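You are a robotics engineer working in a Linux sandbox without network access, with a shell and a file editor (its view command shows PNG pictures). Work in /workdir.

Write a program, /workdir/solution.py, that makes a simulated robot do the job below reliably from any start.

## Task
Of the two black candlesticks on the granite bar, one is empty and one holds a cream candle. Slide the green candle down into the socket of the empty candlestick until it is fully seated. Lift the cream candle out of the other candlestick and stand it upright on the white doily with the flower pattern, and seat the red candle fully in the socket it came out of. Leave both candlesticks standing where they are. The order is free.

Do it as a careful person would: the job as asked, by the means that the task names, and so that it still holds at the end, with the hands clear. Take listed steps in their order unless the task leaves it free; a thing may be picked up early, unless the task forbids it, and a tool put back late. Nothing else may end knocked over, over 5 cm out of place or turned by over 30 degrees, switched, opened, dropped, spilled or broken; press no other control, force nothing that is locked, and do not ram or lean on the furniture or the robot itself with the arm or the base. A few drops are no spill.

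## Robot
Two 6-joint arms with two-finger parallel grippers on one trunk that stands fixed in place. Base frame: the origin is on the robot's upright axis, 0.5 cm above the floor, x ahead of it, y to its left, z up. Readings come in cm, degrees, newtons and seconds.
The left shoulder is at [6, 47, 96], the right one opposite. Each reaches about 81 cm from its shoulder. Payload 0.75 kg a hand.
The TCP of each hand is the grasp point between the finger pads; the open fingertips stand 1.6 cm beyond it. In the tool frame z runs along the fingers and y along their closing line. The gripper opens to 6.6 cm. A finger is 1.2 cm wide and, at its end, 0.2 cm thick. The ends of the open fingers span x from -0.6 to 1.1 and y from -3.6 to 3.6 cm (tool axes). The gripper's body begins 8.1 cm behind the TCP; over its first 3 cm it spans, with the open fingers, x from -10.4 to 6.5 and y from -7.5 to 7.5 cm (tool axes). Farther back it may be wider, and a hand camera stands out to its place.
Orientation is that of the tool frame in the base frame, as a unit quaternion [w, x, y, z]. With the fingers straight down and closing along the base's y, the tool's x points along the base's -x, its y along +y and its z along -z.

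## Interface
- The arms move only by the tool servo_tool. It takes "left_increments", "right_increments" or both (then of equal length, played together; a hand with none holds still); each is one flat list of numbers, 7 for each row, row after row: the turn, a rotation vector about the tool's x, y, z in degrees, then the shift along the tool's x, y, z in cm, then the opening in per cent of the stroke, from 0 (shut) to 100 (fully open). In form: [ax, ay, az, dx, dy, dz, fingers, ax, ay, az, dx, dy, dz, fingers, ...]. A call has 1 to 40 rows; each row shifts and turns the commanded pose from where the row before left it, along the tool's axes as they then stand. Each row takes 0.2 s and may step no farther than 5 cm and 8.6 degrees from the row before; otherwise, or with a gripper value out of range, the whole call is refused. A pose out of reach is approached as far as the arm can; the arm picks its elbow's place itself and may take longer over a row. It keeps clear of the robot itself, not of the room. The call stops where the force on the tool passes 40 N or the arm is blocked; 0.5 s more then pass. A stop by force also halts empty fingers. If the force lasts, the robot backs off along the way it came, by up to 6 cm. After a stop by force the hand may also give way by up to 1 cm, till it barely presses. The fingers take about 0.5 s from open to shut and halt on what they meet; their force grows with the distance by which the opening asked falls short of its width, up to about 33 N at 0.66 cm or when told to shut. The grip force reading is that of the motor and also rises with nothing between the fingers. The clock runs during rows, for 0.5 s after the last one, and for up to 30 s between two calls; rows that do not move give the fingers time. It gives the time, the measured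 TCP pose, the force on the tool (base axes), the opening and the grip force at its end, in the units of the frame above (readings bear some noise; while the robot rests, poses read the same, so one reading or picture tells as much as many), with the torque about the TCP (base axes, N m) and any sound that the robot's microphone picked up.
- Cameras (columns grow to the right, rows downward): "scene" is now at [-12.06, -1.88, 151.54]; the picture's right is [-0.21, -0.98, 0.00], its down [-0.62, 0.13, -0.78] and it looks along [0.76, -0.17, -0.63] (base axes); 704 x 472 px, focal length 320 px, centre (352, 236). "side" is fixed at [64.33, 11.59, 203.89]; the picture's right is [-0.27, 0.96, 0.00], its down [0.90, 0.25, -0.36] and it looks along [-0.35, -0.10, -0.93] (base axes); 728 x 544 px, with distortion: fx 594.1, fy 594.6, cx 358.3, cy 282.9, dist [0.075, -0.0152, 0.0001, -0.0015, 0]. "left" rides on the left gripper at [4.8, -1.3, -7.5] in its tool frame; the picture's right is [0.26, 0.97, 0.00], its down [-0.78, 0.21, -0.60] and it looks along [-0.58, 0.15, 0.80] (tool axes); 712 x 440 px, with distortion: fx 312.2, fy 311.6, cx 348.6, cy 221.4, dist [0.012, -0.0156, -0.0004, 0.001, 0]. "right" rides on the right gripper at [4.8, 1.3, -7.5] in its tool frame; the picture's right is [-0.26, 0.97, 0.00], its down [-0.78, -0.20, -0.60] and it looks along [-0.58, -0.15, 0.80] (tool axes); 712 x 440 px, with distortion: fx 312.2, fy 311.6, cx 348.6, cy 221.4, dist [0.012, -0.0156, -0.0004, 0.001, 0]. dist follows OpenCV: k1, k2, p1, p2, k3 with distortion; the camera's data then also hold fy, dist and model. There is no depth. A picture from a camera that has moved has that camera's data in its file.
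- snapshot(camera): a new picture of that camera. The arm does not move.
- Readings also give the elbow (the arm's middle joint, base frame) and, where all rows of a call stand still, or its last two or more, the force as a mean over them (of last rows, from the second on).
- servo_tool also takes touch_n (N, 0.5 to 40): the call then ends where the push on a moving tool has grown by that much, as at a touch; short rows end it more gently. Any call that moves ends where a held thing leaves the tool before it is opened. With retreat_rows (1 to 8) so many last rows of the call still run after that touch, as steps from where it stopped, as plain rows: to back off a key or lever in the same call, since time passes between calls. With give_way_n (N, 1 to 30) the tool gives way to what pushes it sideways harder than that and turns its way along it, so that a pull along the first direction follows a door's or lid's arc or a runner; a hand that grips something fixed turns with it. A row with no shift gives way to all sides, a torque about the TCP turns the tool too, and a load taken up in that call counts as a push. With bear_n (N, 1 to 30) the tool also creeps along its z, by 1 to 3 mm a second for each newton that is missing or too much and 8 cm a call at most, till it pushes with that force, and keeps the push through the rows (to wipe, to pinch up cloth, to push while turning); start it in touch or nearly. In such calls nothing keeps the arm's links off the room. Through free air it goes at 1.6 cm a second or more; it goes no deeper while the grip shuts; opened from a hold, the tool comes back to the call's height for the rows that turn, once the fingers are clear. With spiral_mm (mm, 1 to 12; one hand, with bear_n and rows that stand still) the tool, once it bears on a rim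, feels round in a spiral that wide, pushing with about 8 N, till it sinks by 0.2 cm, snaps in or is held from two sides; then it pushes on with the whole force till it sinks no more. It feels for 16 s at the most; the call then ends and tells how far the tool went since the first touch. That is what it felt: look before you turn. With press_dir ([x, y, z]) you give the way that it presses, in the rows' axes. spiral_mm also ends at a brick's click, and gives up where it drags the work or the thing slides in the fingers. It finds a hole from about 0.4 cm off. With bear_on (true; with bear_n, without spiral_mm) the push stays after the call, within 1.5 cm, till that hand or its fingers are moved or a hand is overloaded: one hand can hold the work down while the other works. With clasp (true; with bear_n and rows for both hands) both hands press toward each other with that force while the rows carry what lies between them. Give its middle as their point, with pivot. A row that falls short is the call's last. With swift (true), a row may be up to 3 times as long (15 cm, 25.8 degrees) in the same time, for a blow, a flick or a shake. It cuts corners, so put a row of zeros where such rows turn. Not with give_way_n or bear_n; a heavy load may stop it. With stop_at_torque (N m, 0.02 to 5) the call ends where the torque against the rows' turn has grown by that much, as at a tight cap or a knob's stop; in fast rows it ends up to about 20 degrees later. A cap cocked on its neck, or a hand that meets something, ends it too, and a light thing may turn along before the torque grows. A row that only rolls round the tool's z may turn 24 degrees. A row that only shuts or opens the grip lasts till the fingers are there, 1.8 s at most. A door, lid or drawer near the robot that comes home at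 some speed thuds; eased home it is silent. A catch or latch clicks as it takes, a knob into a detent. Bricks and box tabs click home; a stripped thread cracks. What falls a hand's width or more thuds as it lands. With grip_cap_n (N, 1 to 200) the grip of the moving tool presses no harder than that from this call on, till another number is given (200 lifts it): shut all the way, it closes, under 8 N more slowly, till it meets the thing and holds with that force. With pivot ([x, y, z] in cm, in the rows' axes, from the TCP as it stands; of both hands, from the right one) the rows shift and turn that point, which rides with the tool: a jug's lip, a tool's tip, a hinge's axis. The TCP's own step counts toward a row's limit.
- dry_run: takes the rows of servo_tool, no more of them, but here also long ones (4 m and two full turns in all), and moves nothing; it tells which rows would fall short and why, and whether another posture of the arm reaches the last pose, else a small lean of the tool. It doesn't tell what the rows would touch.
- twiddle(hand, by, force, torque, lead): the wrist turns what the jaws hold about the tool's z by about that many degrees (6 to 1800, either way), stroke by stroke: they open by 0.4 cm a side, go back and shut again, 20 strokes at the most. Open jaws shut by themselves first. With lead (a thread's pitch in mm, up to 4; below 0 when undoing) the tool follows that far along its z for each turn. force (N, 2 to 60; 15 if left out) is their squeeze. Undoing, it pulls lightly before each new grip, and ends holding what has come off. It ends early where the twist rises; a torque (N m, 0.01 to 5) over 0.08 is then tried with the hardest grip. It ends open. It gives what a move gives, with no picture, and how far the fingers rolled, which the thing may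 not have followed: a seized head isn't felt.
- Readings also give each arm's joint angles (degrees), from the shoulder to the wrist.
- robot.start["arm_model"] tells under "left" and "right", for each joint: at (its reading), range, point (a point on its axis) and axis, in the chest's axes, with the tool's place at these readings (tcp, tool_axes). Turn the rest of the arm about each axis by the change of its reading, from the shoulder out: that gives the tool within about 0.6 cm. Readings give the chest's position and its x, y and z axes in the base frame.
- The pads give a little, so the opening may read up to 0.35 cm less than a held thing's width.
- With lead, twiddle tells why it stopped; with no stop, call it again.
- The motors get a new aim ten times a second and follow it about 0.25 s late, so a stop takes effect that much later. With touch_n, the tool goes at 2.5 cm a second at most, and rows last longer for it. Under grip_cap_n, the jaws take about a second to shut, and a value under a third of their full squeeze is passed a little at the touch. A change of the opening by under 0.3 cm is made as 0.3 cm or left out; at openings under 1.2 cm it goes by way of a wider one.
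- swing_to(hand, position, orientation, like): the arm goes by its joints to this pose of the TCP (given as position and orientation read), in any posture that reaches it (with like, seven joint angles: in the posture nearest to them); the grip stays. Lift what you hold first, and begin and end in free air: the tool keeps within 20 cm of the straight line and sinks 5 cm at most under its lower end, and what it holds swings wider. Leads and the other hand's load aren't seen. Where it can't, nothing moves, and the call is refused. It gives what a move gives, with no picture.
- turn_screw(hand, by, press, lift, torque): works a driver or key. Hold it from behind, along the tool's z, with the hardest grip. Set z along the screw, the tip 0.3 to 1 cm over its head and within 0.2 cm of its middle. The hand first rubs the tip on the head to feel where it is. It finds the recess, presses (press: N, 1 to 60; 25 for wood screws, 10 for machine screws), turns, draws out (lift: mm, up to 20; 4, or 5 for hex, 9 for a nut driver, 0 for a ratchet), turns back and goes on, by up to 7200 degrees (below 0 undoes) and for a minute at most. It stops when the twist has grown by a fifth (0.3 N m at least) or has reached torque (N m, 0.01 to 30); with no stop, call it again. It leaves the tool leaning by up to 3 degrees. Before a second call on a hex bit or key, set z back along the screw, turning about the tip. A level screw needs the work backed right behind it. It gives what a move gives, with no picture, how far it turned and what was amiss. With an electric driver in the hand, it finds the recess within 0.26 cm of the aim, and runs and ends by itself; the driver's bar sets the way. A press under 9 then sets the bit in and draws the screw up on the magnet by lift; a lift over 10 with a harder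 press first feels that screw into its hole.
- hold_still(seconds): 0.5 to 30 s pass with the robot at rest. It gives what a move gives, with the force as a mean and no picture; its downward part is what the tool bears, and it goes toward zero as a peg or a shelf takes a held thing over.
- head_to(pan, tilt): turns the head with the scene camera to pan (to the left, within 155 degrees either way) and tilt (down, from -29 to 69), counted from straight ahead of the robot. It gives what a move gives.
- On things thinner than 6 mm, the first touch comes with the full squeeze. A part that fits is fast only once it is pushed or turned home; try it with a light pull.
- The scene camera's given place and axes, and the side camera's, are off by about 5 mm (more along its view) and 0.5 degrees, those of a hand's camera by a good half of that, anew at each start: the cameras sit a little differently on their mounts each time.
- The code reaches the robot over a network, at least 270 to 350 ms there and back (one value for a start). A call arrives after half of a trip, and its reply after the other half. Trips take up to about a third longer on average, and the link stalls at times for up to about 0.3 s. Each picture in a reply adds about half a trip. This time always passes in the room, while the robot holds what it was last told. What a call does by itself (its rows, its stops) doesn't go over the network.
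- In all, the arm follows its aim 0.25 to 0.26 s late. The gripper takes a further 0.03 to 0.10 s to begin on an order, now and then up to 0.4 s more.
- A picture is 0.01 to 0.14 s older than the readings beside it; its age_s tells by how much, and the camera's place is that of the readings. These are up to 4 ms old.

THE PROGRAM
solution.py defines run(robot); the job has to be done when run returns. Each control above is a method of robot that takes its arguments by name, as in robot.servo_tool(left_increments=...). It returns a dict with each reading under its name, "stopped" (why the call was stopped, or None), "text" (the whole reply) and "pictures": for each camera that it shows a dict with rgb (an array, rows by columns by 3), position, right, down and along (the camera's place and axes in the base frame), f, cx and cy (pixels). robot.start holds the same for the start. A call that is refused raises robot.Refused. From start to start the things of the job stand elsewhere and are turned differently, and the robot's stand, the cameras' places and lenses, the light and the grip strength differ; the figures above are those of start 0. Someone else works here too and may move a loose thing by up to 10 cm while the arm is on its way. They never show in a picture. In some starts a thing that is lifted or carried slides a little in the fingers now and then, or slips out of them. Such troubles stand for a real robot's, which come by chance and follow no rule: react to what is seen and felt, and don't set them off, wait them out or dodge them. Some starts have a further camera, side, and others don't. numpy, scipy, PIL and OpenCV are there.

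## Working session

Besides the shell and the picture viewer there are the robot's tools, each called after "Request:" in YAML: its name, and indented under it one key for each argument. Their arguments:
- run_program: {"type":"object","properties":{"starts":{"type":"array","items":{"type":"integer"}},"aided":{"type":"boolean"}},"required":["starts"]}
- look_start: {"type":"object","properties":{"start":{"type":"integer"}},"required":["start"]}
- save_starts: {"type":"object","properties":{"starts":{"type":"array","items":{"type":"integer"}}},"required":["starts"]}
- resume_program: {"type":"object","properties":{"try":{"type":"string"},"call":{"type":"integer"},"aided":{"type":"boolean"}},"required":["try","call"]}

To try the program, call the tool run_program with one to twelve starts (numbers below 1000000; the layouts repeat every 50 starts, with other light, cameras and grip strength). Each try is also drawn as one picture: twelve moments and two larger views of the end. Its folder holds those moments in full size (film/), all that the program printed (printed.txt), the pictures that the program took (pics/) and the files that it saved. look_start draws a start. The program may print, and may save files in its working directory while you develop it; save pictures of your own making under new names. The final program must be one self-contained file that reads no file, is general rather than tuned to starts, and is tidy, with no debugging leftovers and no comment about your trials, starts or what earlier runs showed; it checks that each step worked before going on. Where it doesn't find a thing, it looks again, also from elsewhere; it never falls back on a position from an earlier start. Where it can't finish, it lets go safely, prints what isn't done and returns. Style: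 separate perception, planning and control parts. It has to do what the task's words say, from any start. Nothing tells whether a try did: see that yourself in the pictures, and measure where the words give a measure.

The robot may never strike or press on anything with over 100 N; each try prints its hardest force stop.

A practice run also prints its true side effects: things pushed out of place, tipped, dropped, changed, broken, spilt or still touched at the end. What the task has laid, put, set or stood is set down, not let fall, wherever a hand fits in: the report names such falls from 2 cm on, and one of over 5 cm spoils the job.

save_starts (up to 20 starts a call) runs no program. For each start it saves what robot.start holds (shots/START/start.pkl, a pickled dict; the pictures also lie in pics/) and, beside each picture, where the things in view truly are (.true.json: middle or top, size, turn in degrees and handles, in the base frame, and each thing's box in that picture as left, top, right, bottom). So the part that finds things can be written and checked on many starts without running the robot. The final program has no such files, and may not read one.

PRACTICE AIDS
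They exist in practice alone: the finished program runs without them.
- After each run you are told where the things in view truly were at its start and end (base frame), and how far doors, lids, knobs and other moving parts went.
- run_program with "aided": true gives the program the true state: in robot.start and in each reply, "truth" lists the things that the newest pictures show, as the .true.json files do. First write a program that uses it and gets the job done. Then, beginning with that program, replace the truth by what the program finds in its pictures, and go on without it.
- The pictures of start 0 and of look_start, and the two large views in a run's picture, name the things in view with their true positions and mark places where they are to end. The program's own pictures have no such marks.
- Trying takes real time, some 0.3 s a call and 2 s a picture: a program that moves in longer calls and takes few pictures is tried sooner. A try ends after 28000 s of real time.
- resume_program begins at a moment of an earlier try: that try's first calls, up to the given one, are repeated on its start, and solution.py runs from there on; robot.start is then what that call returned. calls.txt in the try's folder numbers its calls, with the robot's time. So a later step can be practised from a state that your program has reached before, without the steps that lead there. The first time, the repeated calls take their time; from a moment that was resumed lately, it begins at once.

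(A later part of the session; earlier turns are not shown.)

```bash
cd /workdir && cat src/b1_view.py src/c_plan.py
```

```text
# ------------------------------------------------------- perception: pictures

# Turned shapes, as (radius, height) from the foot up.
CANDLE_SHAPE = np.array([(0, 0), (CANDLE_R, 0), (CANDLE_R, CANDLE_H), (0, CANDLE_H)])
STICK_SHAPE = np.array([(0, 0), (4.0, 0), (4.0, 1.0), (1.49, 2.48), (1.96, 4.89), (3.76, 9.97), (3.26, 14.91),
                        (1.2, 17.93), (1.95, 19.43), (0.78, 20.96), (0.78, 23.57), (STICK_R, 24.44),
                        (STICK_R, 24.94), (RING_R, 24.94), (RING_R, RIM_H), (0, RIM_H)])


class Body:
    """A candle or candlestick at a pose in a camera's frame."""

    def __init__(self, name, pose):
        self.shape, self.colour = (CANDLE_SHAPE, name) if name in CANDLES else (STICK_SHAPE, "black")
        self.foot, self.axis = pose.p, pose.R[:, 2]
        self.eye_height = -self.foot @ self.axis
        out = -self.foot - self.eye_height * self.axis
        self.eye_distance, self.toward = np.linalg.norm(out), unit(out)
        self.across = np.cross(self.axis, self.toward)

    def rings(self, arc=np.pi):
        """Points round the shape's circles, up to arc either way from the side that faces the camera."""
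        angle = np.linspace(-arc, arc, 41)[:, None]
        circle = np.cos(angle) * self.toward + np.sin(angle) * self.across
        return self.foot + self.shape[:, 1, None, None] * self.axis + self.shape[:, 0, None, None] * circle

    def solids(self, arc=np.pi):
        rings = self.rings(arc)
        return np.concatenate([rings[1:-2], rings[2:-1]], 1)

    def inside(self, points):
        """Surface points drawn well into the body."""
        height = ((points - self.foot) @ self.axis)[:, None]
        out = points - self.foot - height * self.axis
        out -= unit(out) * 0.7
        return self.foot + np.clip(height, 0.8, self.shape[-1, 1] - 0.8) * self.axis + out

    def contour(self, step):
        """Points where sight lines graze the surface, step radians apart, with tangents and outward directions."""
        far, height = self.eye_distance, self.eye_height
        r, h = self.shape.T
        along = unit(np.diff(self.shape, axis=0))
        normal = np.column_stack([along[:, 1], -along[:, 0]])
        level = normal[:, 0] * r[:-1] - normal[:, 1] * (height - h[:-1])
        sight = np.maximum(np.hypot(far, height - h), 3)
        rows = []
        for i in range(1, len(r) - 1):
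            if along[i - 1] @ normal[i] > 1e-3:
                angle = np.linspace(0, 2 * np.pi, int(2 * np.pi * r[i] / step / sight[i]) + 4, endpoint=False)
                faces = normal[i - 1:i + 1, :1] * far * np.cos(angle) > level[i - 1:i + 1, None]
                outward = normal[i - 1] + normal[i]
                rows += [(r[i], h[i], a, 0, 0, 1, *outward) for a in angle[faces[0] != faces[1]]]
            if abs(level[i]) < normal[i, 0] * far:
                angle = np.arccos(level[i] / (normal[i, 0] * far))
                length = np.hypot(r[i + 1] - r[i], h[i + 1] - h[i])
                count = int(length * far / step / sight[i] ** 2)
                rows += [(*(self.shape[i] + along[i] * length * (k + 0.5) / count), a, *along[i], 0, *normal[i])
                         for k in range(count) for a in (angle, -angle)]
        r, h, angle, t_out, t_up, t_round, n_out, n_up = np.array(rows).reshape(-1, 8).T[..., None]
        out = np.cos(angle) * self.toward + np.sin(angle) * self.across
        return (self.foot + r * out + h * self.axis,
                t_out * out + t_up * self.axis + t_round * np.cross(self.axis, out),
                n_out * out + n_up * self.axis)


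@dataclass
class Fit:
    """The twist that lays a body on its picture, the covariance that is left, and how well it fits (0 to 1)."""
    twist: np.ndarray
    covariance: np.ndarray
    quality: float


class View:
    """A picture, freed of lens distortion and set in a blank margin."""
    MARGIN, SPACING = 80, 2.5

    def __init__(self, picture):
        rgb = np.asarray(picture["rgb"], np.float32)
        axes = np.column_stack([picture["right"], picture["down"], picture["along"]])
        self.stated = Pose(np.array(picture["position"], float), Rotation.from_matrix(axes).as_matrix())
        self.focal = np.array([picture["f"], picture.get("fy") or picture["f"]])
        self.centre = np.array([picture["cx"], picture["cy"]]) - 0.5 + self.MARGIN
        self.size = np.array(rgb.shape[1::-1]) + 2 * self.MARGIN
        lens, canvas = (np.vstack([np.column_stack([np.diag(self.focal), self.centre - margin]), UP])
                        for margin in (self.MARGIN, 0))
        dist = np.zeros(5) if picture.get("dist") is None else np.array(picture["dist"], float)
        maps = cv2.initUndistortRectifyMap(lens, dist, None, canvas, self.size.tolist(), cv2.CV_32FC1)
        self.valid = cv2.remap(np.ones(rgb.shape[:2], np.uint8), *maps, cv2.INTER_NEAREST) > 0
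        rgb = cv2.remap(rgb, *maps, cv2.INTER_LINEAR, borderMode=cv2.BORDER_REPLICATE)
        self.tone = np.sqrt(cv2.GaussianBlur(rgb, (0, 0), 0.7) + 4)
        tones = self.tone[self.valid][::7]
        self.pale = np.median(tones[tones.min(-1) >= np.percentile(tones.min(-1), 75)], axis=0)
        self.light = self.tone ** 2 / min(self.pale.mean() ** 2, 190)
        self.true_white = None

    @cached_property
    def tints(self):
        """For each colour, how far each pixel has it (0 to 1). Telling cream from grey takes a true white."""
        white = self.pale if self.true_white is None else self.true_white
        red, green, blue = cv2.split(2 * np.log(self.tone / white))
        light = self.light.max(-1)
        cream = ramp(np.maximum(abs(green - red), abs(green - blue)), 0.4, 0.22)
        if self.true_white is not None:
            warm = ramp(red - green, 0.005, 0.03) * ramp(green - blue, 0.0, 0.02) * ramp(green - blue, 0.16, 0.11)
            cream *= 0.3 + 0.7 * warm
        return {"green": ramp(green - red, 0.2, 0.45) * ramp(green - blue, 0.15, 0.35) * ramp(light, 0.15, 0.3),
                "red": ramp(red - green, 0.15, 0.5) * ramp(green - blue, 0.15, 0.03) * ramp(light, 0.12, 0.24),
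                "cream": cream * ramp(light, 0.25, 0.45),
                "black": ramp(light, 0.7, 0.25)}

    @cached_property
    def edges(self):
        """How distinct an edge runs across each of eight directions: sharp maps and widened ones."""
        gx, gy = (cv2.Sobel(self.tone, cv2.CV_32F, *order, scale=1 / 8) for order in ((1, 0), (0, 1)))
        xx, xy, yy = (np.einsum("ijk,ijk->ij", a, b) for a, b in ((gx, gx), (gx, gy), (gy, gy)))
        angles = np.arange(8, dtype=np.float32) * np.pi / 8
        slopes = [np.sqrt(abs(xx * c * c + 2 * xy * c * s + yy * s * s))
                  for c, s in zip(np.cos(angles), np.sin(angles))]
        excess = [np.maximum(slopes[k] - slopes[k - 4], 0) ** 2 for k in range(8)]
        return [np.array([cv2.GaussianBlur(cv2.dilate(e / (e + 0.2), np.ones((width, width))), (0, 0), width / 3)
                          for e in excess]) for width in (3, 7)]

    def project(self, points):
        return self.centre + self.focal * points[..., :2] / np.maximum(points[..., 2:], 0.3)

    def index(self, pixels):
        nearest = np.clip(np.round(pixels), 0, self.size - 1).astype(int)
        return nearest[..., 1], nearest[..., 0]

    def paint(self, image, solids, value):
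        """Fills in convex solids, each given by its corners."""
        for corners in solids:
            if corners[:, 2].max() > 1:
                pixels = np.round(4 * np.clip(self.project(corners), -8000, 8000)).astype(np.int32)
                cv2.fillConvexPoly(image, cv2.convexHull(pixels), float(value), shift=2)
        return image

    def outline(self, body, clear=None):
        """Points, pixels and outward normals of a body's silhouette, within the mask clear if given."""
        points, tangents, outward = body.contour(self.SPACING / self.focal[0])
        pixels = self.project(points)
        plane = np.cross(points, tangents)
        normals = unit(plane[:, :2] * np.sign((plane * outward).sum(-1, keepdims=True)))
        silhouette = self.paint(np.zeros(self.valid.shape, np.uint8), body.solids(), 1)
        keep = (silhouette[self.index(pixels + 2.5 * normals)] == 0) & (points[:, 2] > 2)
        keep &= ((pixels > 0) & (pixels < self.size)).all(-1)
        if clear is not None:
            keep &= clear[self.index(pixels)]
        return points[keep], pixels[keep], normals[keep]

    def likeness(self, body, clear, twists, pivot):
        """A rough measure of how well the body fits after each of many twists."""
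        points, _, normals = self.outline(body)
        if len(points) < 8:
            return np.zeros(len(twists))
        stride = 1 + len(points) // 90
        points, normals = points[::stride], normals[::stride]
        near = int(np.linalg.norm(points.mean(0)) < 40)
        turns = np.swapaxes(rotation(twists[:, 3:]), 1, 2)
        pixels, core = (self.project((p - pivot) @ turns + pivot + twists[:, None, :3])
                        for p in (points, body.inside(points)))
        rim, core = self.index(pixels), self.index(core)
        direction = np.round(np.arctan2(normals[:, 1], normals[:, 0]) * 8 / np.pi).astype(int) % 8
        edges = self.edges[near][(direction, *rim)]
        if body.colour == "black":
            inner, outer = (self.tone[..., 1][self.index(pixels + way * (2 + 3 * near) * normals)] for way in (-1, 1))
            edges *= 0.5 + 0.5 * np.tanh(2 * (outer - inner))
        edge = (edges * clear[rim]).sum(1) / (clear[rim].sum(1) + 0.1 * len(points))
        return edge * self.colour_fit(body, clear, core)

    def colour_fit(self, body, clear, at):
        return ramp((self.tints[body.colour][at] * clear[at]).sum(-1) / np.maximum(clear[at].sum(-1), 1), 0.2, 0.75)

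    def wick(self, body, clear):
        """Evidence for (above 0) or against a wick, a thin dark stub, on the candle's end that faces the camera."""
        end = body.foot + np.clip(body.eye_height, 0, CANDLE_H) * body.axis
        grid = np.mgrid[-0.6:0.7:0.6, -0.45:0.5:0.075, -1.5:0.5:0.1, 0:1]
        pixels = self.project(end + (grid[0] + grid[1]) * body.across + grid[2] * body.toward)
        if abs(unit(end) @ body.axis) < 0.12 or not clear[self.index(pixels)].all():
            return 0.0
        left, middle, right = (cv2.remap(self.light, np.float32(p), None, cv2.INTER_LINEAR).max(-1) for p in pixels)
        return (1 - middle / np.minimum(left, right)).max() - min(0.012 * self.focal[0] / np.linalg.norm(end), 0.25)

    def nearest_edges(self, pixels, normals, reach, faint):
        """For each outline pixel, the offset along its normal to the likeliest edge, and how distinct that is."""
        offsets = np.arange(-np.ceil(2 * reach) - 2, np.ceil(2 * reach) + 2.1, 0.5)
        lines = pixels[:, None] + offsets[:, None] * normals[:, None]
        run = normals[:, None, ::-1] * [1, -1]
        strips = [cv2.remap(self.tone, np.float32(lines + k * run), None, cv2.INTER_LINEAR) for k in (-1, 0, 1)]
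        tones = sum(strips) / 3
        askew = np.linalg.norm(strips[2] - strips[0], axis=-1)[:, 2:-2] / 2
        slope = np.maximum(np.linalg.norm(tones[:, 3:-1] - tones[:, 1:-3], axis=-1) - askew, 0)
        steep = np.linalg.norm(tones[:, 2:] ** 2 - tones[:, :-2] ** 2, axis=-1)
        before, here, after = steep[:, :-2], steep[:, 1:-1], steep[:, 2:]
        distinct = ((here >= before) & (here > after)) * slope ** 2 / (slope ** 2 + faint ** 2 + askew ** 2)
        best = (distinct * slope ** 0.25 * np.exp(-0.5 * (offsets[2:-2] / reach) ** 2)).argmax(1)
        pick = np.arange(len(best)), best
        bend = np.minimum(before[pick] - 2 * here[pick] + after[pick], -1e-6)
        fine = np.clip(0.25 * (before[pick] - after[pick]) / bend, -0.25, 0.25)
        inner, outer = (tones[pick[0], np.clip(best + k, 0, len(offsets) - 1)].mean(-1) for k in (-2, 6))
        glare = 0.48 * (outer - inner) / (outer + inner)
        return offsets[2:-2][best] + fine + glare, distinct[pick]

    def refine(self, body_at, clear, twist, pivot, prior):
        """Draws a twisted body's outline onto the nearest edges, by robust least squares."""
        stiffness = np.linalg.inv(prior)
        for reach in (5, 3.5, 2.5, 1.8, 1.4, 1.2)[2 * int(np.linalg.norm(pivot) > 40):]:
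            body = body_at(twist)
            points, pixels, normals = self.outline(body, clear)
            if len(points) < 6:
                return Fit(twist, prior, 0.0)
            offsets, distinct = self.nearest_edges(pixels, normals, reach, 0.14 if body.colour == "cream" else 0.28)
            slant = -(normals * (pixels - self.centre)).sum(1)
            by_shift = np.column_stack([normals * self.focal, slant]) / points[:, 2:]
            J = np.column_stack([by_shift, np.cross(points - pivot - twist[:3], by_shift)])
            step = np.zeros(6)
            for _ in range(4):
                weighted = J.T * 0.5 * distinct / (1 + (2 * (offsets - J @ step) / reach) ** 2) ** 2
                covariance = np.linalg.inv(weighted @ J + stiffness)
                step = covariance @ (weighted @ offsets - stiffness @ twist)
            twist = twist + step
        on_edge = (distinct * np.exp(-0.5 * ((offsets - J @ step) / 0.6) ** 2)).sum()
        by_chance = 0.2 * (np.linalg.slogdet(prior)[1] - np.linalg.slogdet(covariance)[1])
        core = self.index(self.project(body.inside(points)))
        return Fit(twist, covariance, (on_edge - by_chance) / (len(points) + 4) * self.colour_fit(body, clear, core))

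    def fit(self, body_at, clear, pivot, prior):
        """The best fit of a body whose twist about the pivot has the covariance prior."""
        random = np.random.default_rng(0)
        scale = np.linalg.cholesky(prior).T
        best = np.zeros((1, 6))
        for width, count in ((1.3, 3000), (0.3, 40)):
            draws = (best + width * random.standard_normal((count, len(best), 6))).reshape(-1, 6)
            merit = self.likeness(body_at(np.zeros(6)), clear, draws @ scale, pivot)
            best = draws[np.argsort(-merit * np.exp(-0.004 * (draws ** 2).sum(1)))[:40]]
        starts = [np.zeros(6)]
        for twist in best @ scale:
            apart = self.project(pivot + np.array(starts)[:, :3]) - self.project(pivot + twist[:3])
            if len(starts) < 4 and np.linalg.norm(apart, axis=1).min() > 1.5:
                starts.append(twist)
        fit = max((self.refine(body_at, clear, twist, pivot, prior) for twist in starts), key=lambda f: f.quality)
        return self.past_shiny_rim(fit, body_at, clear, pivot, prior)

    def past_shiny_rim(self, fit, body_at, clear, pivot, prior):
        """From close by, the inner edge of a socket's rim can pass for the outline. Tries a fit just outside of it."""
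        body = body_at(fit.twist)
        points = self.outline(body, clear)[0] - body.foot - RIM_H * body.axis
        rim = points[abs(points @ body.axis) < 0.01]
        if len(rim) < 8 or np.linalg.norm(pivot) > 20:
            return fit
        outward = np.r_[(RING_R - SOCKET_R) * unit(rim.mean(0)), 0, 0, 0]
        outer = self.refine(body_at, clear, fit.twist + outward, pivot, prior)
        return outer if outer.quality > fit.quality + 0.08 else fit


# ------------------------------------------------------------------- planning

STAND_OFF, LIFT = 9.0, 4.0
EASY, TOO_RISKY = 1.5, 12.0
FINGERTIPS = np.array([(x, y, 1.8) for x in (-0.6, 1.1) for y in (-3.3, 3.3)])
# Below this pitch of the fingers, a socket right under the held candle is out of the hand camera's picture.
SHALLOW = np.radians(32)
# The tool's axes in a candle's frame: across its side at any pitch, or on its two ends; and the turns about its axis.
GRIPS = np.concatenate([tool_axes(0.0, np.radians(np.arange(-178, 180, 4))),
                        tool_axes(0.0, 0.0) @ rotation(np.outer([-0.5, 0.5], np.pi * UP))])
SPINS = rotation(np.outer(np.radians(np.arange(0, 360, 6)), UP))


def barrier(value, least, ample):
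    """No cost from ample on, 1 at least, and steeply more below that."""
    short = np.maximum(ample - value, 0) / (ample - least)
    return short ** 2 + 30 * np.maximum(short - 1, 0)


def strain(link, p, R):
    """A cost that grows near full stretch, the joints' ends and singular postures."""
    joints, wrist, _ = link.solve(p, R)
    q, reach = np.degrees(joints), wrist - link.shoulder
    margins = [(link.upper + link.fore - np.linalg.norm(reach, axis=-1), 1.0, 4.0),
               (np.linalg.norm(reach[..., :2], axis=-1), 7, 15), (81 - q[..., 1], 3, 10), (166 - q[..., 2], 8, 20),
               (175 - abs(q[..., 3]), 30, 80), (q[..., 4], 10, 26), (122 - q[..., 4], 4, 10),
               (175 - abs(q[..., 5]), 12, 45)]
    return sum(barrier(*margin) for margin in margins)


class Room:
    """What an arm has to keep clear of."""
    STICK_GAPS = 0.1 * cv2.distanceTransform(
        cv2.fillPoly(np.ones((400, 200), np.uint8), [np.int32(np.round(10 * STICK_SHAPE))], 0), cv2.DIST_L2, 5)

    def __init__(self, world, side, without):
        self.bar = world.pose("bar").p[2]
        self.doily = world.pose("doily") if "doily" in world else None
        poses = {name: world.pose(name) for name in world.things() if name not in without}
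        self.sticks = [poses[name].p for name in STICKS if name in poses]
        self.balls = [(poses[name].apply(MIDDLE), 3.3) for name in CANDLES if name in poses]
        self.balls.append((world.pose(SIDES[1 - SIDES.index(side)]).apply(-10 * UP), 11.0))

    def gap(self, centres, radii):
        """The least distance between a set of spheres and the things."""
        gaps = [np.linalg.norm(centres - centre, axis=-1) - radius for centre, radius in self.balls]
        for foot in self.sticks:
            x, y, z = np.moveaxis(10 * (centres - foot), -1, 0)
            gaps.append(self.STICK_GAPS[z.clip(0, 399).astype(int), np.hypot(x, y).clip(0, 199).astype(int)])
        return (np.min(gaps, axis=0) - radii).min(-1)

    def cost(self, centres, radii, ample, over_bar):
        """Cost of nearness to the things, to the bar, and to the bottles and the fridge beyond the doily."""
        total = 2 * barrier(self.gap(centres, radii), 1.2, ample)
        total += barrier((centres[..., 2] - radii).min(-1) - self.bar, *over_bar)
        if self.doily:
            beyond = (centres - self.doily.p) @ self.doily.R[:, 0] + radii
            total += barrier(DOILY_HALF[0] + 2.0 - beyond.max(-1), 1.0, 7.0)
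        return total


@dataclass
class Station:
    """A pose at which a candle is taken or put, with the least cost and the tool's axes for each hand and grip."""
    support: str
    pose: Pose
    costs: np.ndarray
    axes: np.ndarray


@dataclass
class Transfer:
    """How one hand brings a candle from a source pose to a goal on a support: the tool's axes at both."""
    cost: float
    side: str
    source: Pose
    take: np.ndarray
    support: str
    goal: Pose
    put: np.ndarray


def is_seated(world, colour, stick):
    pose = world.relative(stick, colour)
    return pose.p[2] < SEAT_H + 0.5 and pose.R[2, 2] > np.cos(np.radians(10))


def stands_on_doily(world, colour):
    pose = world.relative("doily", colour)
    return pose.R[2, 2] > 0.99 and (abs(pose.p[:2]) < DOILY_HALF - CANDLE_R - 1.5).all()


def grip_point(pose, R):
    """Where a tool with axes R grips a candle: toward the nearer end, or on both ends above the wick."""
    axis = pose.R[:, 2]
    along = axis @ R
    return pose.apply(MIDDLE) - 1.2 * np.clip(3 * along[..., 2:], -1, 1) * axis + 1.6 * along[..., 1:2] ** 2 * UP


def needed_rise(world, support, point, R):
    """How much higher than a point the tool has to be for its fingertips to clear the bar or a socket's rim."""
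    floor = world.pose(support).p[2] + RIM_H * (support in STICKS)
    return np.maximum(floor + 0.35 - point[..., 2] - (R[..., 2, :] @ FINGERTIPS.T).min(-1), 0)


def station(world, colour, support, pose, slant, extra=0.0):
    """Weighs all ways to handle a candle at a pose. Fingers that slant down by about that angle are preferred."""
    every = pose.R @ SPINS @ GRIPS[:, None]
    usable = (every[..., 2, 2] < -0.2) & (abs(every[..., 2, 1]) < (0.45 if support in STICKS else 0.01))
    if support in STICKS:
        usable &= abs(np.degrees(bearing(every)[1]) - 48) < 28
    R = every[usable]
    (heading, pitch, roll), back, point = bearing(R), -R[..., 2], grip_point(pose, R)
    p = point + np.array([0 * back, 0.5 * STAND_OFF * back, STAND_OFF * back, 0 * back + LIFT * UP])
    liking = extra + 0.75 * (np.minimum(pitch, np.pi - pitch) - slant) ** 2 + 0.2 * (pitch > np.pi / 2)
    liking += barrier(-needed_rise(world, support, point, R), -0.8, 0.0) + 3 * roll ** 2
    costs = np.full((len(SIDES), *usable.shape), np.inf)
    for k, side in enumerate(SIDES):
        link, room = world.links[side], Room(world, side, (colour, support))
        x, y, _ = pose.p - link.shoulder
        cost = liking + 0.3 * (1 - np.cos(heading - np.arctan2(y, x))) + strain(link, p, R).max(0)
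        fit = cost < TOO_RISKY
        cost[fit] += room.cost(link.bulk(p[:, fit], R[fit]), link.radii, 5.0, (0.6, 1.8)).max(0)
        costs[k, usable] = cost
    return Station(support, pose, costs.min(-1), every[np.arange(len(GRIPS)), costs.argmin(-1)])


def source_station(world, colour, slant):
    """The station where a candle is now; in a hand, only that hand and grip are left."""
    holder, pose = world.parent(colour), world.pose(colour)
    if holder not in SIDES:
        return station(world, colour, holder, Pose(pose.p, at_rest(pose.p, pose.R[:, 2], holder in STICKS).R), slant)
    costs = np.full((len(SIDES), len(GRIPS)), np.inf)
    costs[SIDES.index(holder), np.argmax(GRIPS[:, 2] @ world.relative(holder, colour).R[:, 2])] = 0
    return Station(holder, pose, costs, np.broadcast_to(world.pose(holder).R, (*costs.shape, 3, 3)))


def goals_on(world, target, colour):
    """Places with their extra costs: a candlestick's seat, the doily's inner part, or free room on the bar."""
    if target in STICKS:
        return [(world.pose(target).apply(SEAT_H * UP), 0.0)]
    if target == "doily":
        return [(world.pose("doily").apply(np.array([x, y, 0.1])), 0.01 * (x * x + y * y))
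                for x in (-8, -4, 0, 4) for y in (-6, -3, 0, 3, 6)]
    places = world.bar_grid(6, -7)
    gaps = Room(world, SIDES[0], (colour,)).gap((places + MIDDLE)[:, None], CANDLE_R)
    return [(place, 0.3 * ramp(world.inset(place), 16, 7)) for place in places[gaps > 4]]


def plan_transfer(world, colour, target, slant):
    """The first of up to three transfers that bring a candle to its target, by way of the bar if that is easier."""
    source = source_station(world, colour, slant)
    ends = [station(world, colour, target if target in STICKS else "bar", at_rest(place, UP), slant, extra)
            for place, extra in goals_on(world, target, colour)]
    direct = onward = np.array([end.costs for end in ends])
    if (source.costs + direct).min() > EASY:
        axes = [UP] if source.pose.R[2, 2] > 0.97 else [UP, *level_directions(45)]
        ends += [station(world, colour, "bar", at_rest(place, axis), slant, extra + 0.6 - 0.3 * axis[2])
                 for place, extra in goals_on(world, "bar", colour) for axis in axes]
        relays = np.array([end.costs for end in ends[len(direct):]])
        for _ in range(2):
            onward = np.concatenate([direct, relays + (relays + onward.min(0)).min((1, 2), keepdims=True)])
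    totals = source.costs + onward
    k, hand, grip = np.unravel_index(totals.argmin(), totals.shape)
    return Transfer(totals.min(), SIDES[hand], source.pose, source.axes[hand, grip],
                    ends[k].support, ends[k].pose, ends[k].axes[hand, grip])


def carrying_pose(world, colour, plan, foot):
    """The tool pose that brings a candle, as it now sits in the fingers, to a place. At full stretch it may lean."""
    held = world.relative(plan.side, colour)
    leans = np.radians([0, 2, 4, 6])
    R = rotation(turn_between(plan.put @ held.R[:, 2], plan.goal.R[:, 2])) @ plan.put
    R = R @ rotation(np.outer(leans, [0, -1, 0]))
    p = foot - R @ held.p
    best = (strain(world.links[plan.side], p, R) + 10 * leans).argmin()
    return Pose(p[best], R[best])


def vantages(world, side):
    """Tool poses high up before a shoulder, from where the hand's camera overlooks the work. It rests at the first."""
    link = world.links[side]
    x, y, _ = world.centre() - link.shoulder
    facing = Pose(link.shoulder, rotation(np.arctan2(y, x) * UP))
    return [facing @ Pose(np.array([ahead, inward * link.inward, 30.0]),
                          tool_axes(*np.radians([heading * link.inward, pitch])))
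            for ahead, inward, heading, pitch in ((21, -9.5, 2, 70), (33, 3, -13, 76), (31, -23.5, 9, 58))]


class Router:
    """Finds clear ways for one hand and its load. A waypoint is x, y, z, heading, pitch and roll."""

    def __init__(self, world, side):
        colour = world.load(side)
        self.world, self.link, self.room = world, world.links[side], Room(world, side, (colour,))
        self.load = world.relative(side, colour).apply(MIDDLE) if colour else None
        self.upright = colour and world.pose(colour).R[2, 2] > 0.9

    def waypoint(self, pose):
        heading, pitch, roll = bearing(pose.R)
        return np.r_[pose.p, np.unwrap([self.link.joints(pose)[0], heading])[1], pitch, roll]

    def hazard(self, way):
        p, R = way[..., :3], tool_axes(way[..., 3], way[..., 4], way[..., 5])
        centres, radii = self.link.bulk(p, R), self.link.radii
        if self.load is not None:
            centres, radii = np.concatenate([centres, (p + R @ self.load)[..., None, :]], -2), np.r_[radii, 3.3]
        return strain(self.link, p, R) + self.room.cost(centres, radii, 7.0, (1.0, 3.0))

    def safest(self, poses):
        return min(poses, key=lambda pose: self.hazard(self.waypoint(pose)))

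    def clear_of(self, pose):
        """The end of the straight way out from among the things: up with a load, else backward.

        It is a long one while a candlestick may stand anywhere.
        """
        cm = np.arange(10.0)
        way = self.waypoint(pose) + cm[:, None] * np.r_[-pose.R[:, 2] if self.load is None else UP, 0, 0, 0]
        return way[(self.hazard(way) + (-0.15 if self.world.missing(STICKS) else 0.15) * cm).argmin()]

    def appraise(self, knots):
        """The costs and greatest hazards of the ways through sets of knots. A load is kept well over the bar."""
        legs = np.diff(knots, axis=1)
        ways = (knots[:, :-1, None] + np.linspace(0, 1, 8)[1:, None] * legs[:, :, None]).reshape(len(knots), -1, 6)
        lengths, hazards = np.linalg.norm(legs * [1, 1, 1, 20, 20, 20], axis=-1), self.hazard(ways)
        costs = hazards.max(1) + 2 * hazards.mean(1) + 0.01 * lengths.sum(1) + 0.0004 * (lengths ** 2).sum(1)
        if self.load is not None:
            ample = 10 + 0.35 * (ways[..., 2] - self.room.bar)
            costs += 5 * (ramp(self.world.inset(ways[..., :3]), ample, -8) ** 2).mean(1)
        return costs, hazards.max(1)

    def route(self, start, end):
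        """A way between two tool poses as (risk, poses), by a cross-entropy search over three via points."""
        line = np.linspace(self.clear_of(start), self.clear_of(end), 5)
        inner = np.array([0, 1, 1, 1, 0])[:, None]
        home = inner * np.r_[unit((self.link.shoulder - line[2, :3]) * [1, 1, 0]), 0, 0, 0]
        rise = inner * (self.room.bar + 40 - line) * [0, 0, 1, 0, 0, 0]
        random = np.random.default_rng(0)
        best = (np.inf, None, None)
        for mean in (line, line + 12 * home, line + rise + 5 * home):
            width = inner * [6, 6, 6, 0.25, 0.0 if self.upright else 0.2, 0.0]
            for _ in range(10):
                knots = mean + width * random.standard_normal((60, 5, 6))
                knots[0] = mean
                costs, risks = self.appraise(knots)
                elite = costs.argsort()[:8]
                if costs[elite[0]] < best[0]:
                    best = (costs[elite[0]], risks[elite[0]], knots[elite[0]])
                mean, width = knots[elite].mean(0), (width + knots[elite].std(0)) / 2
        vias = [Pose(knot[:3], tool_axes(*knot[3:])) for knot in best[2][1:-1]]
        return best[1], [Pose(line[0, :3], start.R), *vias, Pose(line[-1, :3], end.R), end]


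def socket_viewpoints(link, seat, R):
    """Tool poses on either side of a socket, from where the held candle doesn't hide it from the off-centre camera."""
    return [Pose(seat - R @ [-1.5, aside * link.inward, 12.5], R) for aside in (9.2, -13.5)]
```

```bash
cd /workdir && cat src/b2_world.py
```

```text
# ---------------------------------------------------------- perception: world

def spread(cm, degrees):
    """Standard deviations of a twist."""
    return np.r_[np.broadcast_to(cm, 3), np.radians(np.broadcast_to(degrees, 3))]


class Belief:
    """A tree of frames with six unknown errors each, all in one Gaussian. A hand's errors are its joints'."""

    def __init__(self, names, links):
        self.slots = {name: slice(6 * i, 6 * i + 6) for i, name in enumerate((*links, *names))}
        self.x = np.zeros(6 * len(self.slots))
        self.P = np.zeros((len(self.x), len(self.x)))
        self.links, self.joints, self.mounts = links, {}, {}

    def __contains__(self, name):
        return name in self.mounts

    def parent(self, name):
        return self.mounts[name][0] if name in self else None

    def mount(self, name, parent, pose, deviations):
        slot = self.slots[name]
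        self.mounts[name] = (parent, pose)
        self.x[slot] = self.P[slot] = self.P[:, slot] = 0
        self.loosen(name, deviations)

    def loosen(self, name, deviations, axes=np.eye(3)):
        root = np.kron(np.eye(2), axes) * deviations
        self.P[self.slots[name], self.slots[name]] += root @ root.T

    def saved(self):
        return self.x.copy(), self.P.copy(), dict(self.mounts)

    def restore(self, saved):
        self.x, self.P, self.mounts = saved[0].copy(), saved[1].copy(), dict(saved[2])

    def pose(self, name, x=None):
        """A frame's pose in the base frame."""
        error = (self.x if x is None else x)[self.slots[name]]
        if name in self.links:
            return self.links[name].pose(self.joints[name] + error)
        parent, mount = self.mounts[name]
        local = mount @ Pose(error[:3], rotation(error[3:]))
        return self.pose(parent, x) @ local if parent else local

    def relative(self, frame, name, x=None):
        return self.pose(frame, x).inverse() @ self.pose(name, x)

    def sensitivity(self, frame, name, pivot):
        """How the twist of name within frame depends on the errors."""
        G = np.zeros((6, len(self.x)))
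        now = self.relative(frame, name)
        for node in (frame, name):
            while node:
                for i in range(len(self.x))[self.slots[node]]:
                    nudged = self.x + 1e-5 * (np.arange(len(self.x)) == i)
                    G[:, i] = now.twist_to(self.relative(frame, name, nudged), pivot) / 1e-5
                node = self.parent(node)
        return G


@dataclass
class Shot:
    """A view, the frame of its camera, and the mask of what the robot doesn't hide in it."""
    eye: str
    view: View
    free: np.ndarray


class World(Belief):
    """Where the things, the hands and the cameras are, as the pictures tell."""
    SURE, SEEN, GONE = 0.55, 0.32, 0.2
    FINGER = np.array([(1.3, -0.1, 1.9), (-0.8, -0.1, 1.9), (1.3, 0.6, 1.9), (2.6, -0.1, -4.3), (3.2, -0.1, -5.6),
                       (-2.2, -0.1, -6.5), (2.6, 2.2, -4.3), (3.2, 2.2, -5.6), (-2.2, 2.2, -6.5), (2, 0, -7.5)])

    def __init__(self, links):
        eyes = [camera + " camera" for camera in ("scene", "side", *SIDES)]
        super().__init__(("bar", "bar end", "doily", *eyes, *STICKS, *CANDLES), links)
        self.openings, self.whites, self.wick_evidence, self.fallen = {}, {}, {}, set()
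        self.mount("bar", None, Pose.upright(0, 0, 87), spread((0, 0, 2.5), 0))
        for side in links:
            self.loosen(side, np.radians([1.4, 1.0, 1.2, 3.0, 2.5, 3.0]))

    def things(self):
        return [name for name in (*STICKS, *CANDLES) if name in self]

    def missing(self, names=(*STICKS, *CANDLES, "doily")):
        return [name for name in names if name not in self]

    def load(self, holder):
        """The candle in a hand or a candlestick, or None."""
        return next((name for name in CANDLES if self.parent(name) == holder), None)

    def note_arm(self, side, joints, opening):
        travel = min(np.abs(joints - self.joints.get(side, joints)).max(), 1.0)
        self.loosen(side, np.radians([0.1, 0.15, 0.15, 0.3, 0.3, 0.3]) * np.sqrt(travel))
        self.joints[side], self.openings[side] = joints, opening

    def rest(self, name, support, place, cm, axis=UP):
        """Notes that a thing rests on the bar or in a candlestick, within cm of a place."""
        place = (place - self.pose(support).p) * [1, 1, 0] + (support in STICKS) * SEAT_H * UP
        self.mount(name, support, at_rest(place, axis, support in STICKS), spread(0.05, 0.1))
        self.unsettle(name, cm)

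    def unsettle(self, name, cm):
        """Allows for a thing having been nudged in the ways that its support leaves free."""
        if self.parent(name) in SIDES:
            self.loosen(name, cm * spread((0.6, 0.1, 0.6), (1, 6, 1)), self.relative(name, self.parent(name)).R)
        elif self.parent(name) in STICKS:
            self.loosen(name, cm * spread(0.6, 8))
        elif abs(self.pose(name).R[2, 2]) < 0.5:
            self.loosen(name, spread((0, cm, cm), (10 * cm, 0, 0)))
        else:
            self.loosen(name, spread((cm, cm, 0), 0))

    def hold(self, name, side):
        self.mount(name, side, self.relative(side, name), spread(0.3, 3))
        self.fallen.discard(name)

    def lose(self, name):
        """Notes that a thing's place is unknown. A lost candle may rest any way up."""
        if self.load(name):
            self.lose(self.load(name))
        del self.mounts[name]
        if name in CANDLES:
            self.fallen.add(name)
            self.wick_evidence[name] = 0.0

    def shot(self, camera, picture):
        view, eye = View(picture), camera + " camera"
        if camera in SIDES:
            if eye not in self:
                mount = self.links[camera].pose(self.joints[camera]).inverse() @ view.stated
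                self.mount(eye, camera, mount, spread((0.15, 0.15, 0.25), 0.25))
        elif eye not in self or not np.allclose(self.mounts[eye][1].R, view.stated.R, atol=2e-3):
            self.mount(eye, None, view.stated, spread((0.3, 0.3, 0.5), 0.35))
        hidden = np.zeros(view.valid.shape, np.uint8)
        to_eye = self.pose(eye).inverse()
        ball = unit(np.random.default_rng(0).standard_normal((60, 3)))
        for side, link in self.links.items():
            tool = self.pose(side)
            if side == camera:
                finger = self.FINGER + [0, self.openings[side] / 2, 0]
                solids = tool.apply(np.array([finger, finger * [1, -1, 1]]))
            else:
                solids = link.bulk(tool.p, tool.R)[:, None] + (link.radii[:, None, None] + 1.2) * ball
            view.paint(hidden, to_eye.apply(solids), 1)
        shot = Shot(eye, view, view.valid & (hidden == 0))
        if "doily" in self:
            view.true_white = self.doily_white(shot)
        return shot

    def doily_white(self, shot):
        """The tone of the doily's white border, as a shot's camera has shown it so far; None if it hasn't."""
        grid = np.mgrid[-20:21, -15:16, 0:1].reshape(3, -1).T
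        border = grid[abs((DOILY_HALF - abs(grid[:, :2])).min(-1) - 3) < 1.5]
        at = shot.view.index(shot.view.project(self.relative(shot.eye, "doily").apply(border)))
        tones = shot.view.tone[at][(self.depth_map(shot, None)[at] > 999) & (shot.view.light[at].min(-1) > 0.6)]
        samples = self.whites.setdefault(shot.eye, [])
        samples += list(unit(tones[tones.max(-1) ** 2 < 250]))
        return np.median(samples, axis=0) if len(samples) > 100 else None

    def depth(self, shot, name, place):
        """The order in which things hide each other: by level distance, a raised candle before its candlestick."""
        raised = name in CANDLES and place[2] > self.pose("bar").p[2] + SEAT_H - 1
        return np.linalg.norm((place - self.pose(shot.eye).p)[:2]) - 2.0 * raised

    def depth_map(self, shot, without):
        layers = []
        for name in self.things():
            if name != without:
                body, depth = Body(name, self.relative(shot.eye, name)), self.depth(shot, name, self.pose(name).p)
                layers.append((depth, body.solids()))
                if name in STICKS:
                    layers.append((depth - RING_R, body.solids(np.pi / 2)[-1:]))
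        depths = np.full(shot.free.shape, 1e3, np.float32)
        for depth, solids in sorted(layers, key=lambda layer: -layer[0]):
            shot.view.paint(depths, solids, depth)
        return cv2.erode(np.where(shot.free, depths, np.float32(-1e3)), np.ones((5, 5)))

    def clear(self, shot, name):
        """The mask of where nothing hides a thing."""
        return self.depth_map(shot, name) > self.depth(shot, name, self.pose(name).p)

    def match(self, shot, name):
        """Fits a thing near where it is believed to be and learns from it.

        Gives the quality, or None if too little of it shows. The less sure its place, the more has to show.
        """
        view, clear = shot.view, self.clear(shot, name)
        body = Body(name, self.relative(shot.eye, name))
        points = view.outline(body, clear)[0]
        if len(points) < 12:
            return None
        pivot = points.mean(0)
        G = self.sensitivity(shot.eye, name, pivot)
        noise = np.diag(spread(0.015 + 0.0004 * np.linalg.norm(pivot), 0.2) ** 2)
        noise[:3, :3] += 0.005 ** 2 * np.outer(pivot, pivot)
        prior = G @ self.P @ G.T + noise
        visible_cm = len(points) * view.SPACING * np.median(points[:, 2]) / view.focal[0]
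        if visible_cm < min(1.0 + 5 * np.sqrt(prior[:3, :3].max()), 7.0):
            return None
        stiffness = np.linalg.inv(prior)
        gain = self.P @ G.T @ stiffness

        def body_at(twist):
            pose = self.relative(shot.eye, name, self.x + gain @ twist)
            return Body(name, pose.twisted(noise @ stiffness @ twist, pivot))

        fit = view.fit(body_at, clear, pivot, prior)
        if fit.quality >= self.SEEN:
            self.x = self.x + gain @ fit.twist
            self.P = self.P - gain @ (prior - fit.covariance) @ gain.T
            self.P = (self.P + self.P.T) / 2
        return fit.quality

    def has_room(self, name, places):
        """Whether a thing can be at places: on the bar and apart from the others."""
        others = [other for other in self.things() if other != name]
        apart = [np.linalg.norm(places - self.pose(other).p, axis=-1) > 4.5 for other in others]
        return np.all([self.on_bar(places, 3), *apart], axis=0)

    def choose(self, shots, name, guesses, margin=0.0):
        """Tries each guess, a function that mounts the thing, and keeps the best if it is seen with that margin."""
        before = self.saved()
        best = (margin, before)
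        for guess in guesses:
            self.restore(before)
            guess()
            qualities = [self.match(shot, name) for shot in shots]
            support = sum(max(quality - self.SEEN, -0.03) for quality in qualities if quality is not None)
            if support > best[0] and self.has_room(name, self.pose(name).p):
                best = (support, self.saved())
        self.restore(best[1])
        return best[0] > margin

    def outline_length(self, shot, name, mask=None):
        return len(shot.view.outline(Body(name, self.relative(shot.eye, name)), mask)[0])

    def is_in_plain_sight(self, shots, name):
        return any(self.outline_length(shot, name, self.clear(shot, name)) > 0.5 * self.outline_length(shot, name)
                   for shot in shots)

    def track(self, shots, need=()):
        """Follows the known things into new shots, the most prominent first, and names those that were seen."""
        seen = []
        for name in sorted(self.things(), key=lambda name: -sum(self.outline_length(s, name, s.free) for s in shots)):
            if self.follow(shots, name, name in need):
                seen.append(name)
                self.settle_wick(shots, name)
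        return seen

    def follow(self, shots, name, needed):
        """Tells whether a thing is seen. It is sought farther off if it is needed or held, or has plainly gone."""
        held = self.parent(name) in SIDES
        if held:
            self.loosen(name, spread(0.1, 1.5))
        quality = max(self.match(shot, name) or 0 for shot in shots)
        if needed and name in self.fallen and quality < self.SURE:
            return self.find_attitude(shots, name)
        if quality >= self.SEEN:
            return True
        if needed or held:
            return self.find_again(shots, name)
        gone = quality < self.GONE and self.parent(name) == "bar" and self.is_in_plain_sight(shots, name)
        return gone and self.find_again(shots, name, margin=0.15)

    def find_again(self, shots, name, margin=0.0):
        nudges = (1.5, 3.0) if self.parent(name) in SIDES else (1.5,)
        if self.choose(shots, name, [partial(self.unsettle, name, cm) for cm in nudges], margin):
            return True
        return self.parent(name) == "bar" and self.find(shots, name, margin)

    def find_attitude(self, shots, name):
        """Tries all the ways that a candle can rest about where it is believed to be."""
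        support, pose = self.parent(name), self.pose(name)
        axes = [-axis if axis @ pose.R[:, 2] < -0.7 else axis for axis in resting_axes(support in STICKS)]
        guesses = [partial(self.rest, name, support, pose.apply(MIDDLE), 1.5, axis) for axis in axes]
        found = self.choose(shots, name, guesses)
        if self.pose(name).R[:, 2] @ pose.R[:, 2] < 0.9:
            self.wick_evidence[name] = 0.0
        return found

    def candidates(self, shot, name, axes):
        """The places on the bar, each with one of the axes, where a thing looks likeliest to rest."""
        to_eye, depths = self.pose(shot.eye).inverse(), self.depth_map(shot, name)
        tile = np.mgrid[-5:5:0.5, -5:5:0.5, 0:1].reshape(3, -1).T
        twists = np.column_stack([tile @ to_eye.R.T, 0 * tile])
        places, merits = [], []
        for middle in self.bar_grid(10, 7):
            clear = depths > self.depth(shot, name, middle)
            bodies = [Body(name, to_eye @ at_rest(middle, axis)) for axis in axes]
            places.append(middle + tile)
            merits.append([shot.view.likeness(body, clear, twists, body.foot) for body in bodies])
        places, merits = np.concatenate(places), np.concatenate(merits, 1)
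        merits *= self.has_room(name, places)
        found = []
        while len(found) < 2 + len(axes) and merits.max() > 0.12:
            k, i = np.unravel_index(merits.argmax(), merits.shape)
            found.append((places[i], axes[k]))
            merits[k, np.linalg.norm(places - places[i], axis=1) < 3] = 0
        return found

    def find(self, shots, name, margin=0.0):
        """Searches the whole bar for a thing. Cream stands out only from above, and against a true white."""
        if name == "cream":
            shots = [shot for shot in shots
                     if shot.view.true_white is not None and self.relative("bar", shot.eye).p[2] > RIM_H]
        axes = resting_axes(False) if name in self.fallen else [UP]
        guesses = [partial(self.rest, name, "bar", place, 1.5, axis)
                   for shot in shots for place, axis in self.candidates(shot, name, axes)]
        return self.choose(shots, name, guesses, margin)

    def settle_wick(self, shots, name):
        """Tells the ends of a candle that was lost apart by its wick. The most telling view so far decides."""
        for shot in shots if name in self.wick_evidence and self.parent(name) not in SIDES else ():
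            if (self.match(shot, name) or 0) >= self.SEEN:
                pose, body = self.pose(name), Body(name, self.relative(shot.eye, name))
                evidence = shot.view.wick(body, self.clear(shot, name))
                if abs(evidence) > max(self.wick_evidence[name], 0.1 * pose.R[2, 2]):
                    self.wick_evidence[name] = abs(evidence)
                    if (evidence > 0) != (body.eye_height > 0):
                        self.rest(name, self.parent(name), pose.apply(MIDDLE), 0.5, -pose.R[:, 2])

    def tint_share(self, shots, name):
        """How far the pictures show a candle's colour where it is believed to be; 1 if it is hidden."""
        shares = [1.0]
        for shot in shots:
            body = Body(name, self.relative(shot.eye, name))
            area = shot.view.paint(np.zeros(shot.free.shape, np.uint8), body.solids(), 1) > 0
            shares += list(shot.view.tints[name][area & self.clear(shot, name)])
        return np.mean(shares)

    def socket_tint(self, shots, stick, colour):
        """The share of a socket's mouth that shows a colour, seen from above; 0 if it is hidden."""
        mouth = np.mgrid[-1.5:1.6, -1.5:1.6, 0:1].reshape(3, -1).T + (RIM_H + 0.3) * UP
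        tints = []
        for shot in shots:
            if unit(self.relative(stick, shot.eye).p - RIM_H * UP)[2] > 0.25:
                at = shot.view.index(shot.view.project(self.relative(shot.eye, stick).apply(mouth)))
                clear = self.depth_map(shot, stick)[at] > self.depth(shot, stick, self.pose(stick).p) - RING_R
                tints += list(shot.view.tints[colour][at][clear])
        return np.mean(tints) if len(tints) >= 6 else 0.0

    def find_in_socket(self, shots, name):
        """Notes a missing candle whose colour fills a socket's mouth. A fallen one may be perched there any way up."""
        for stick in STICKS:
            share = self.socket_tint(shots, stick, name) if stick in self and name not in self else 0.0
            if share > 0.4 and not self.load(stick):
                self.rest(name, stick, self.pose(stick).p, 0.35)
                if name in self.fallen and self.find_attitude(shots, name):
                    self.settle_wick(shots, name)
                elif share < 0.8:
                    del self.mounts[name]

    def find_bar_and_doily(self, shots):
        """Finds the doily as a white border between its pattern and dark stone, and the bar's round end before it."""
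        grid = np.moveaxis(np.mgrid[0:120, -120:120, 0:1][..., 0], 0, -1) + self.pose("bar").p
        light, weight = np.zeros((2, *grid.shape[:2]), np.float32)
        for shot in shots:
            at = shot.view.index(shot.view.project(self.pose(shot.eye).inverse().apply(grid)))
            clear = self.depth_map(shot, None)[at] > 999
            light += clear * (ramp(shot.view.light[at].min(-1), 0.3, 1.2) - 0.5)
            weight += clear
        light /= np.maximum(weight, 1)

        def band(inset, outer, inner):
            mask = (inset > outer) & (inset < inner)
            return mask / mask.sum()

        def best_contrast(kernel, allowed=True):
            contrast = cv2.filter2D(light, -1, np.float32(kernel), borderType=cv2.BORDER_CONSTANT)
            contrast = np.where(allowed, contrast, -np.inf)
            return contrast.max(), grid.reshape(-1, 3)[contrast.argmax()] * [1, 1, 0]

        offsets = np.moveaxis(np.mgrid[-27:28, -27:28, 0:1][..., 0], 0, -1)
        fits = []
        for R in rotation(np.radians(np.arange(0, 180, 2))[:, None] * UP):
            inset = (DOILY_HALF - abs(offsets @ R)[..., :2]).min(-1)
            fits.append((*best_contrast(1.5 * band(inset, 0, 5) - band(inset, -3, 0) - 0.5 * band(inset, 6, 8)), R))
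        contrast, place, R = max(fits, key=lambda fit: fit[0])
        if contrast > 0.42:
            doily = Pose(place, R if place @ R[:, 0] > 0 else R * [-1, -1, 1])
            inset = np.where(offsets @ doily.R[:, 0] < 5, BAR_END_R - np.linalg.norm(offsets, axis=-1), np.inf)
            along, across, _ = np.moveaxis(doily.inverse().apply(grid), -1, 0)
            before = abs(along + DOILY_HALF[0] + BAR_END_R / 3) < BAR_END_R / 3
            in_line = abs(across) < BAR_HALF_WIDTH - DOILY_HALF[1]
            _, place = best_contrast(band(inset, -3, 0) - band(inset, 0, 3), before & in_line)
            self.mount("doily", "bar", doily, spread(0, 0))
            self.mount("bar end", "bar", Pose(place, doily.R), spread(0, 0))

    def inset(self, points):
        """How far points lie inside of the bar's edge."""
        x, y, _ = np.moveaxis(self.pose("bar end").inverse().apply(points), -1, 0)
        return np.maximum(BAR_END_R - np.hypot(x, y), BAR_HALF_WIDTH - np.hypot(np.minimum(x, 0), y))

    def on_bar(self, places, slack):
        """Whether places lie, give or take some cm, on the bar's free part, which ends with the doily."""
        short_of_end = DOILY_HALF[0] - CANDLE_R - self.pose("doily").inverse().apply(places)[..., 0]
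        return np.minimum(self.inset(places), short_of_end) > -slack

    def bar_grid(self, step, slack):
        places = np.mgrid[0:120:step, -120:120:step, 0:1].reshape(3, -1).T + self.pose("bar").p
        return places[self.on_bar(places, slack)]

    def centre(self):
        """The middle of the work: at the doily's near end or, until that is found, straight ahead."""
        if "doily" in self:
            return self.pose("doily").apply(np.array([-DOILY_HALF[0], 0, 0]))
        return self.pose("bar").p + [45, 0, 0]

    def survey(self, shots):
        """Looks for all that is missing. The doily, which tells where the bar is, comes first and is refitted last."""
        unsure = self.missing((*STICKS, "doily"))
        for on_hand in (False, True):
            if "doily" not in self:
                self.find_bar_and_doily([shot for shot in shots if (self.parent(shot.eye) in SIDES) == on_hand])
        if "doily" not in self:
            return
        for name in ("green", *STICKS, "red", "cream"):
            for colour in CANDLES:
                self.find_in_socket(shots, colour)
            if name not in self and (name != "cream" or name in self.fallen) and self.find(shots, name):
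                self.settle_wick(shots, name)
        if unsure:
            self.find_bar_and_doily(shots)
```

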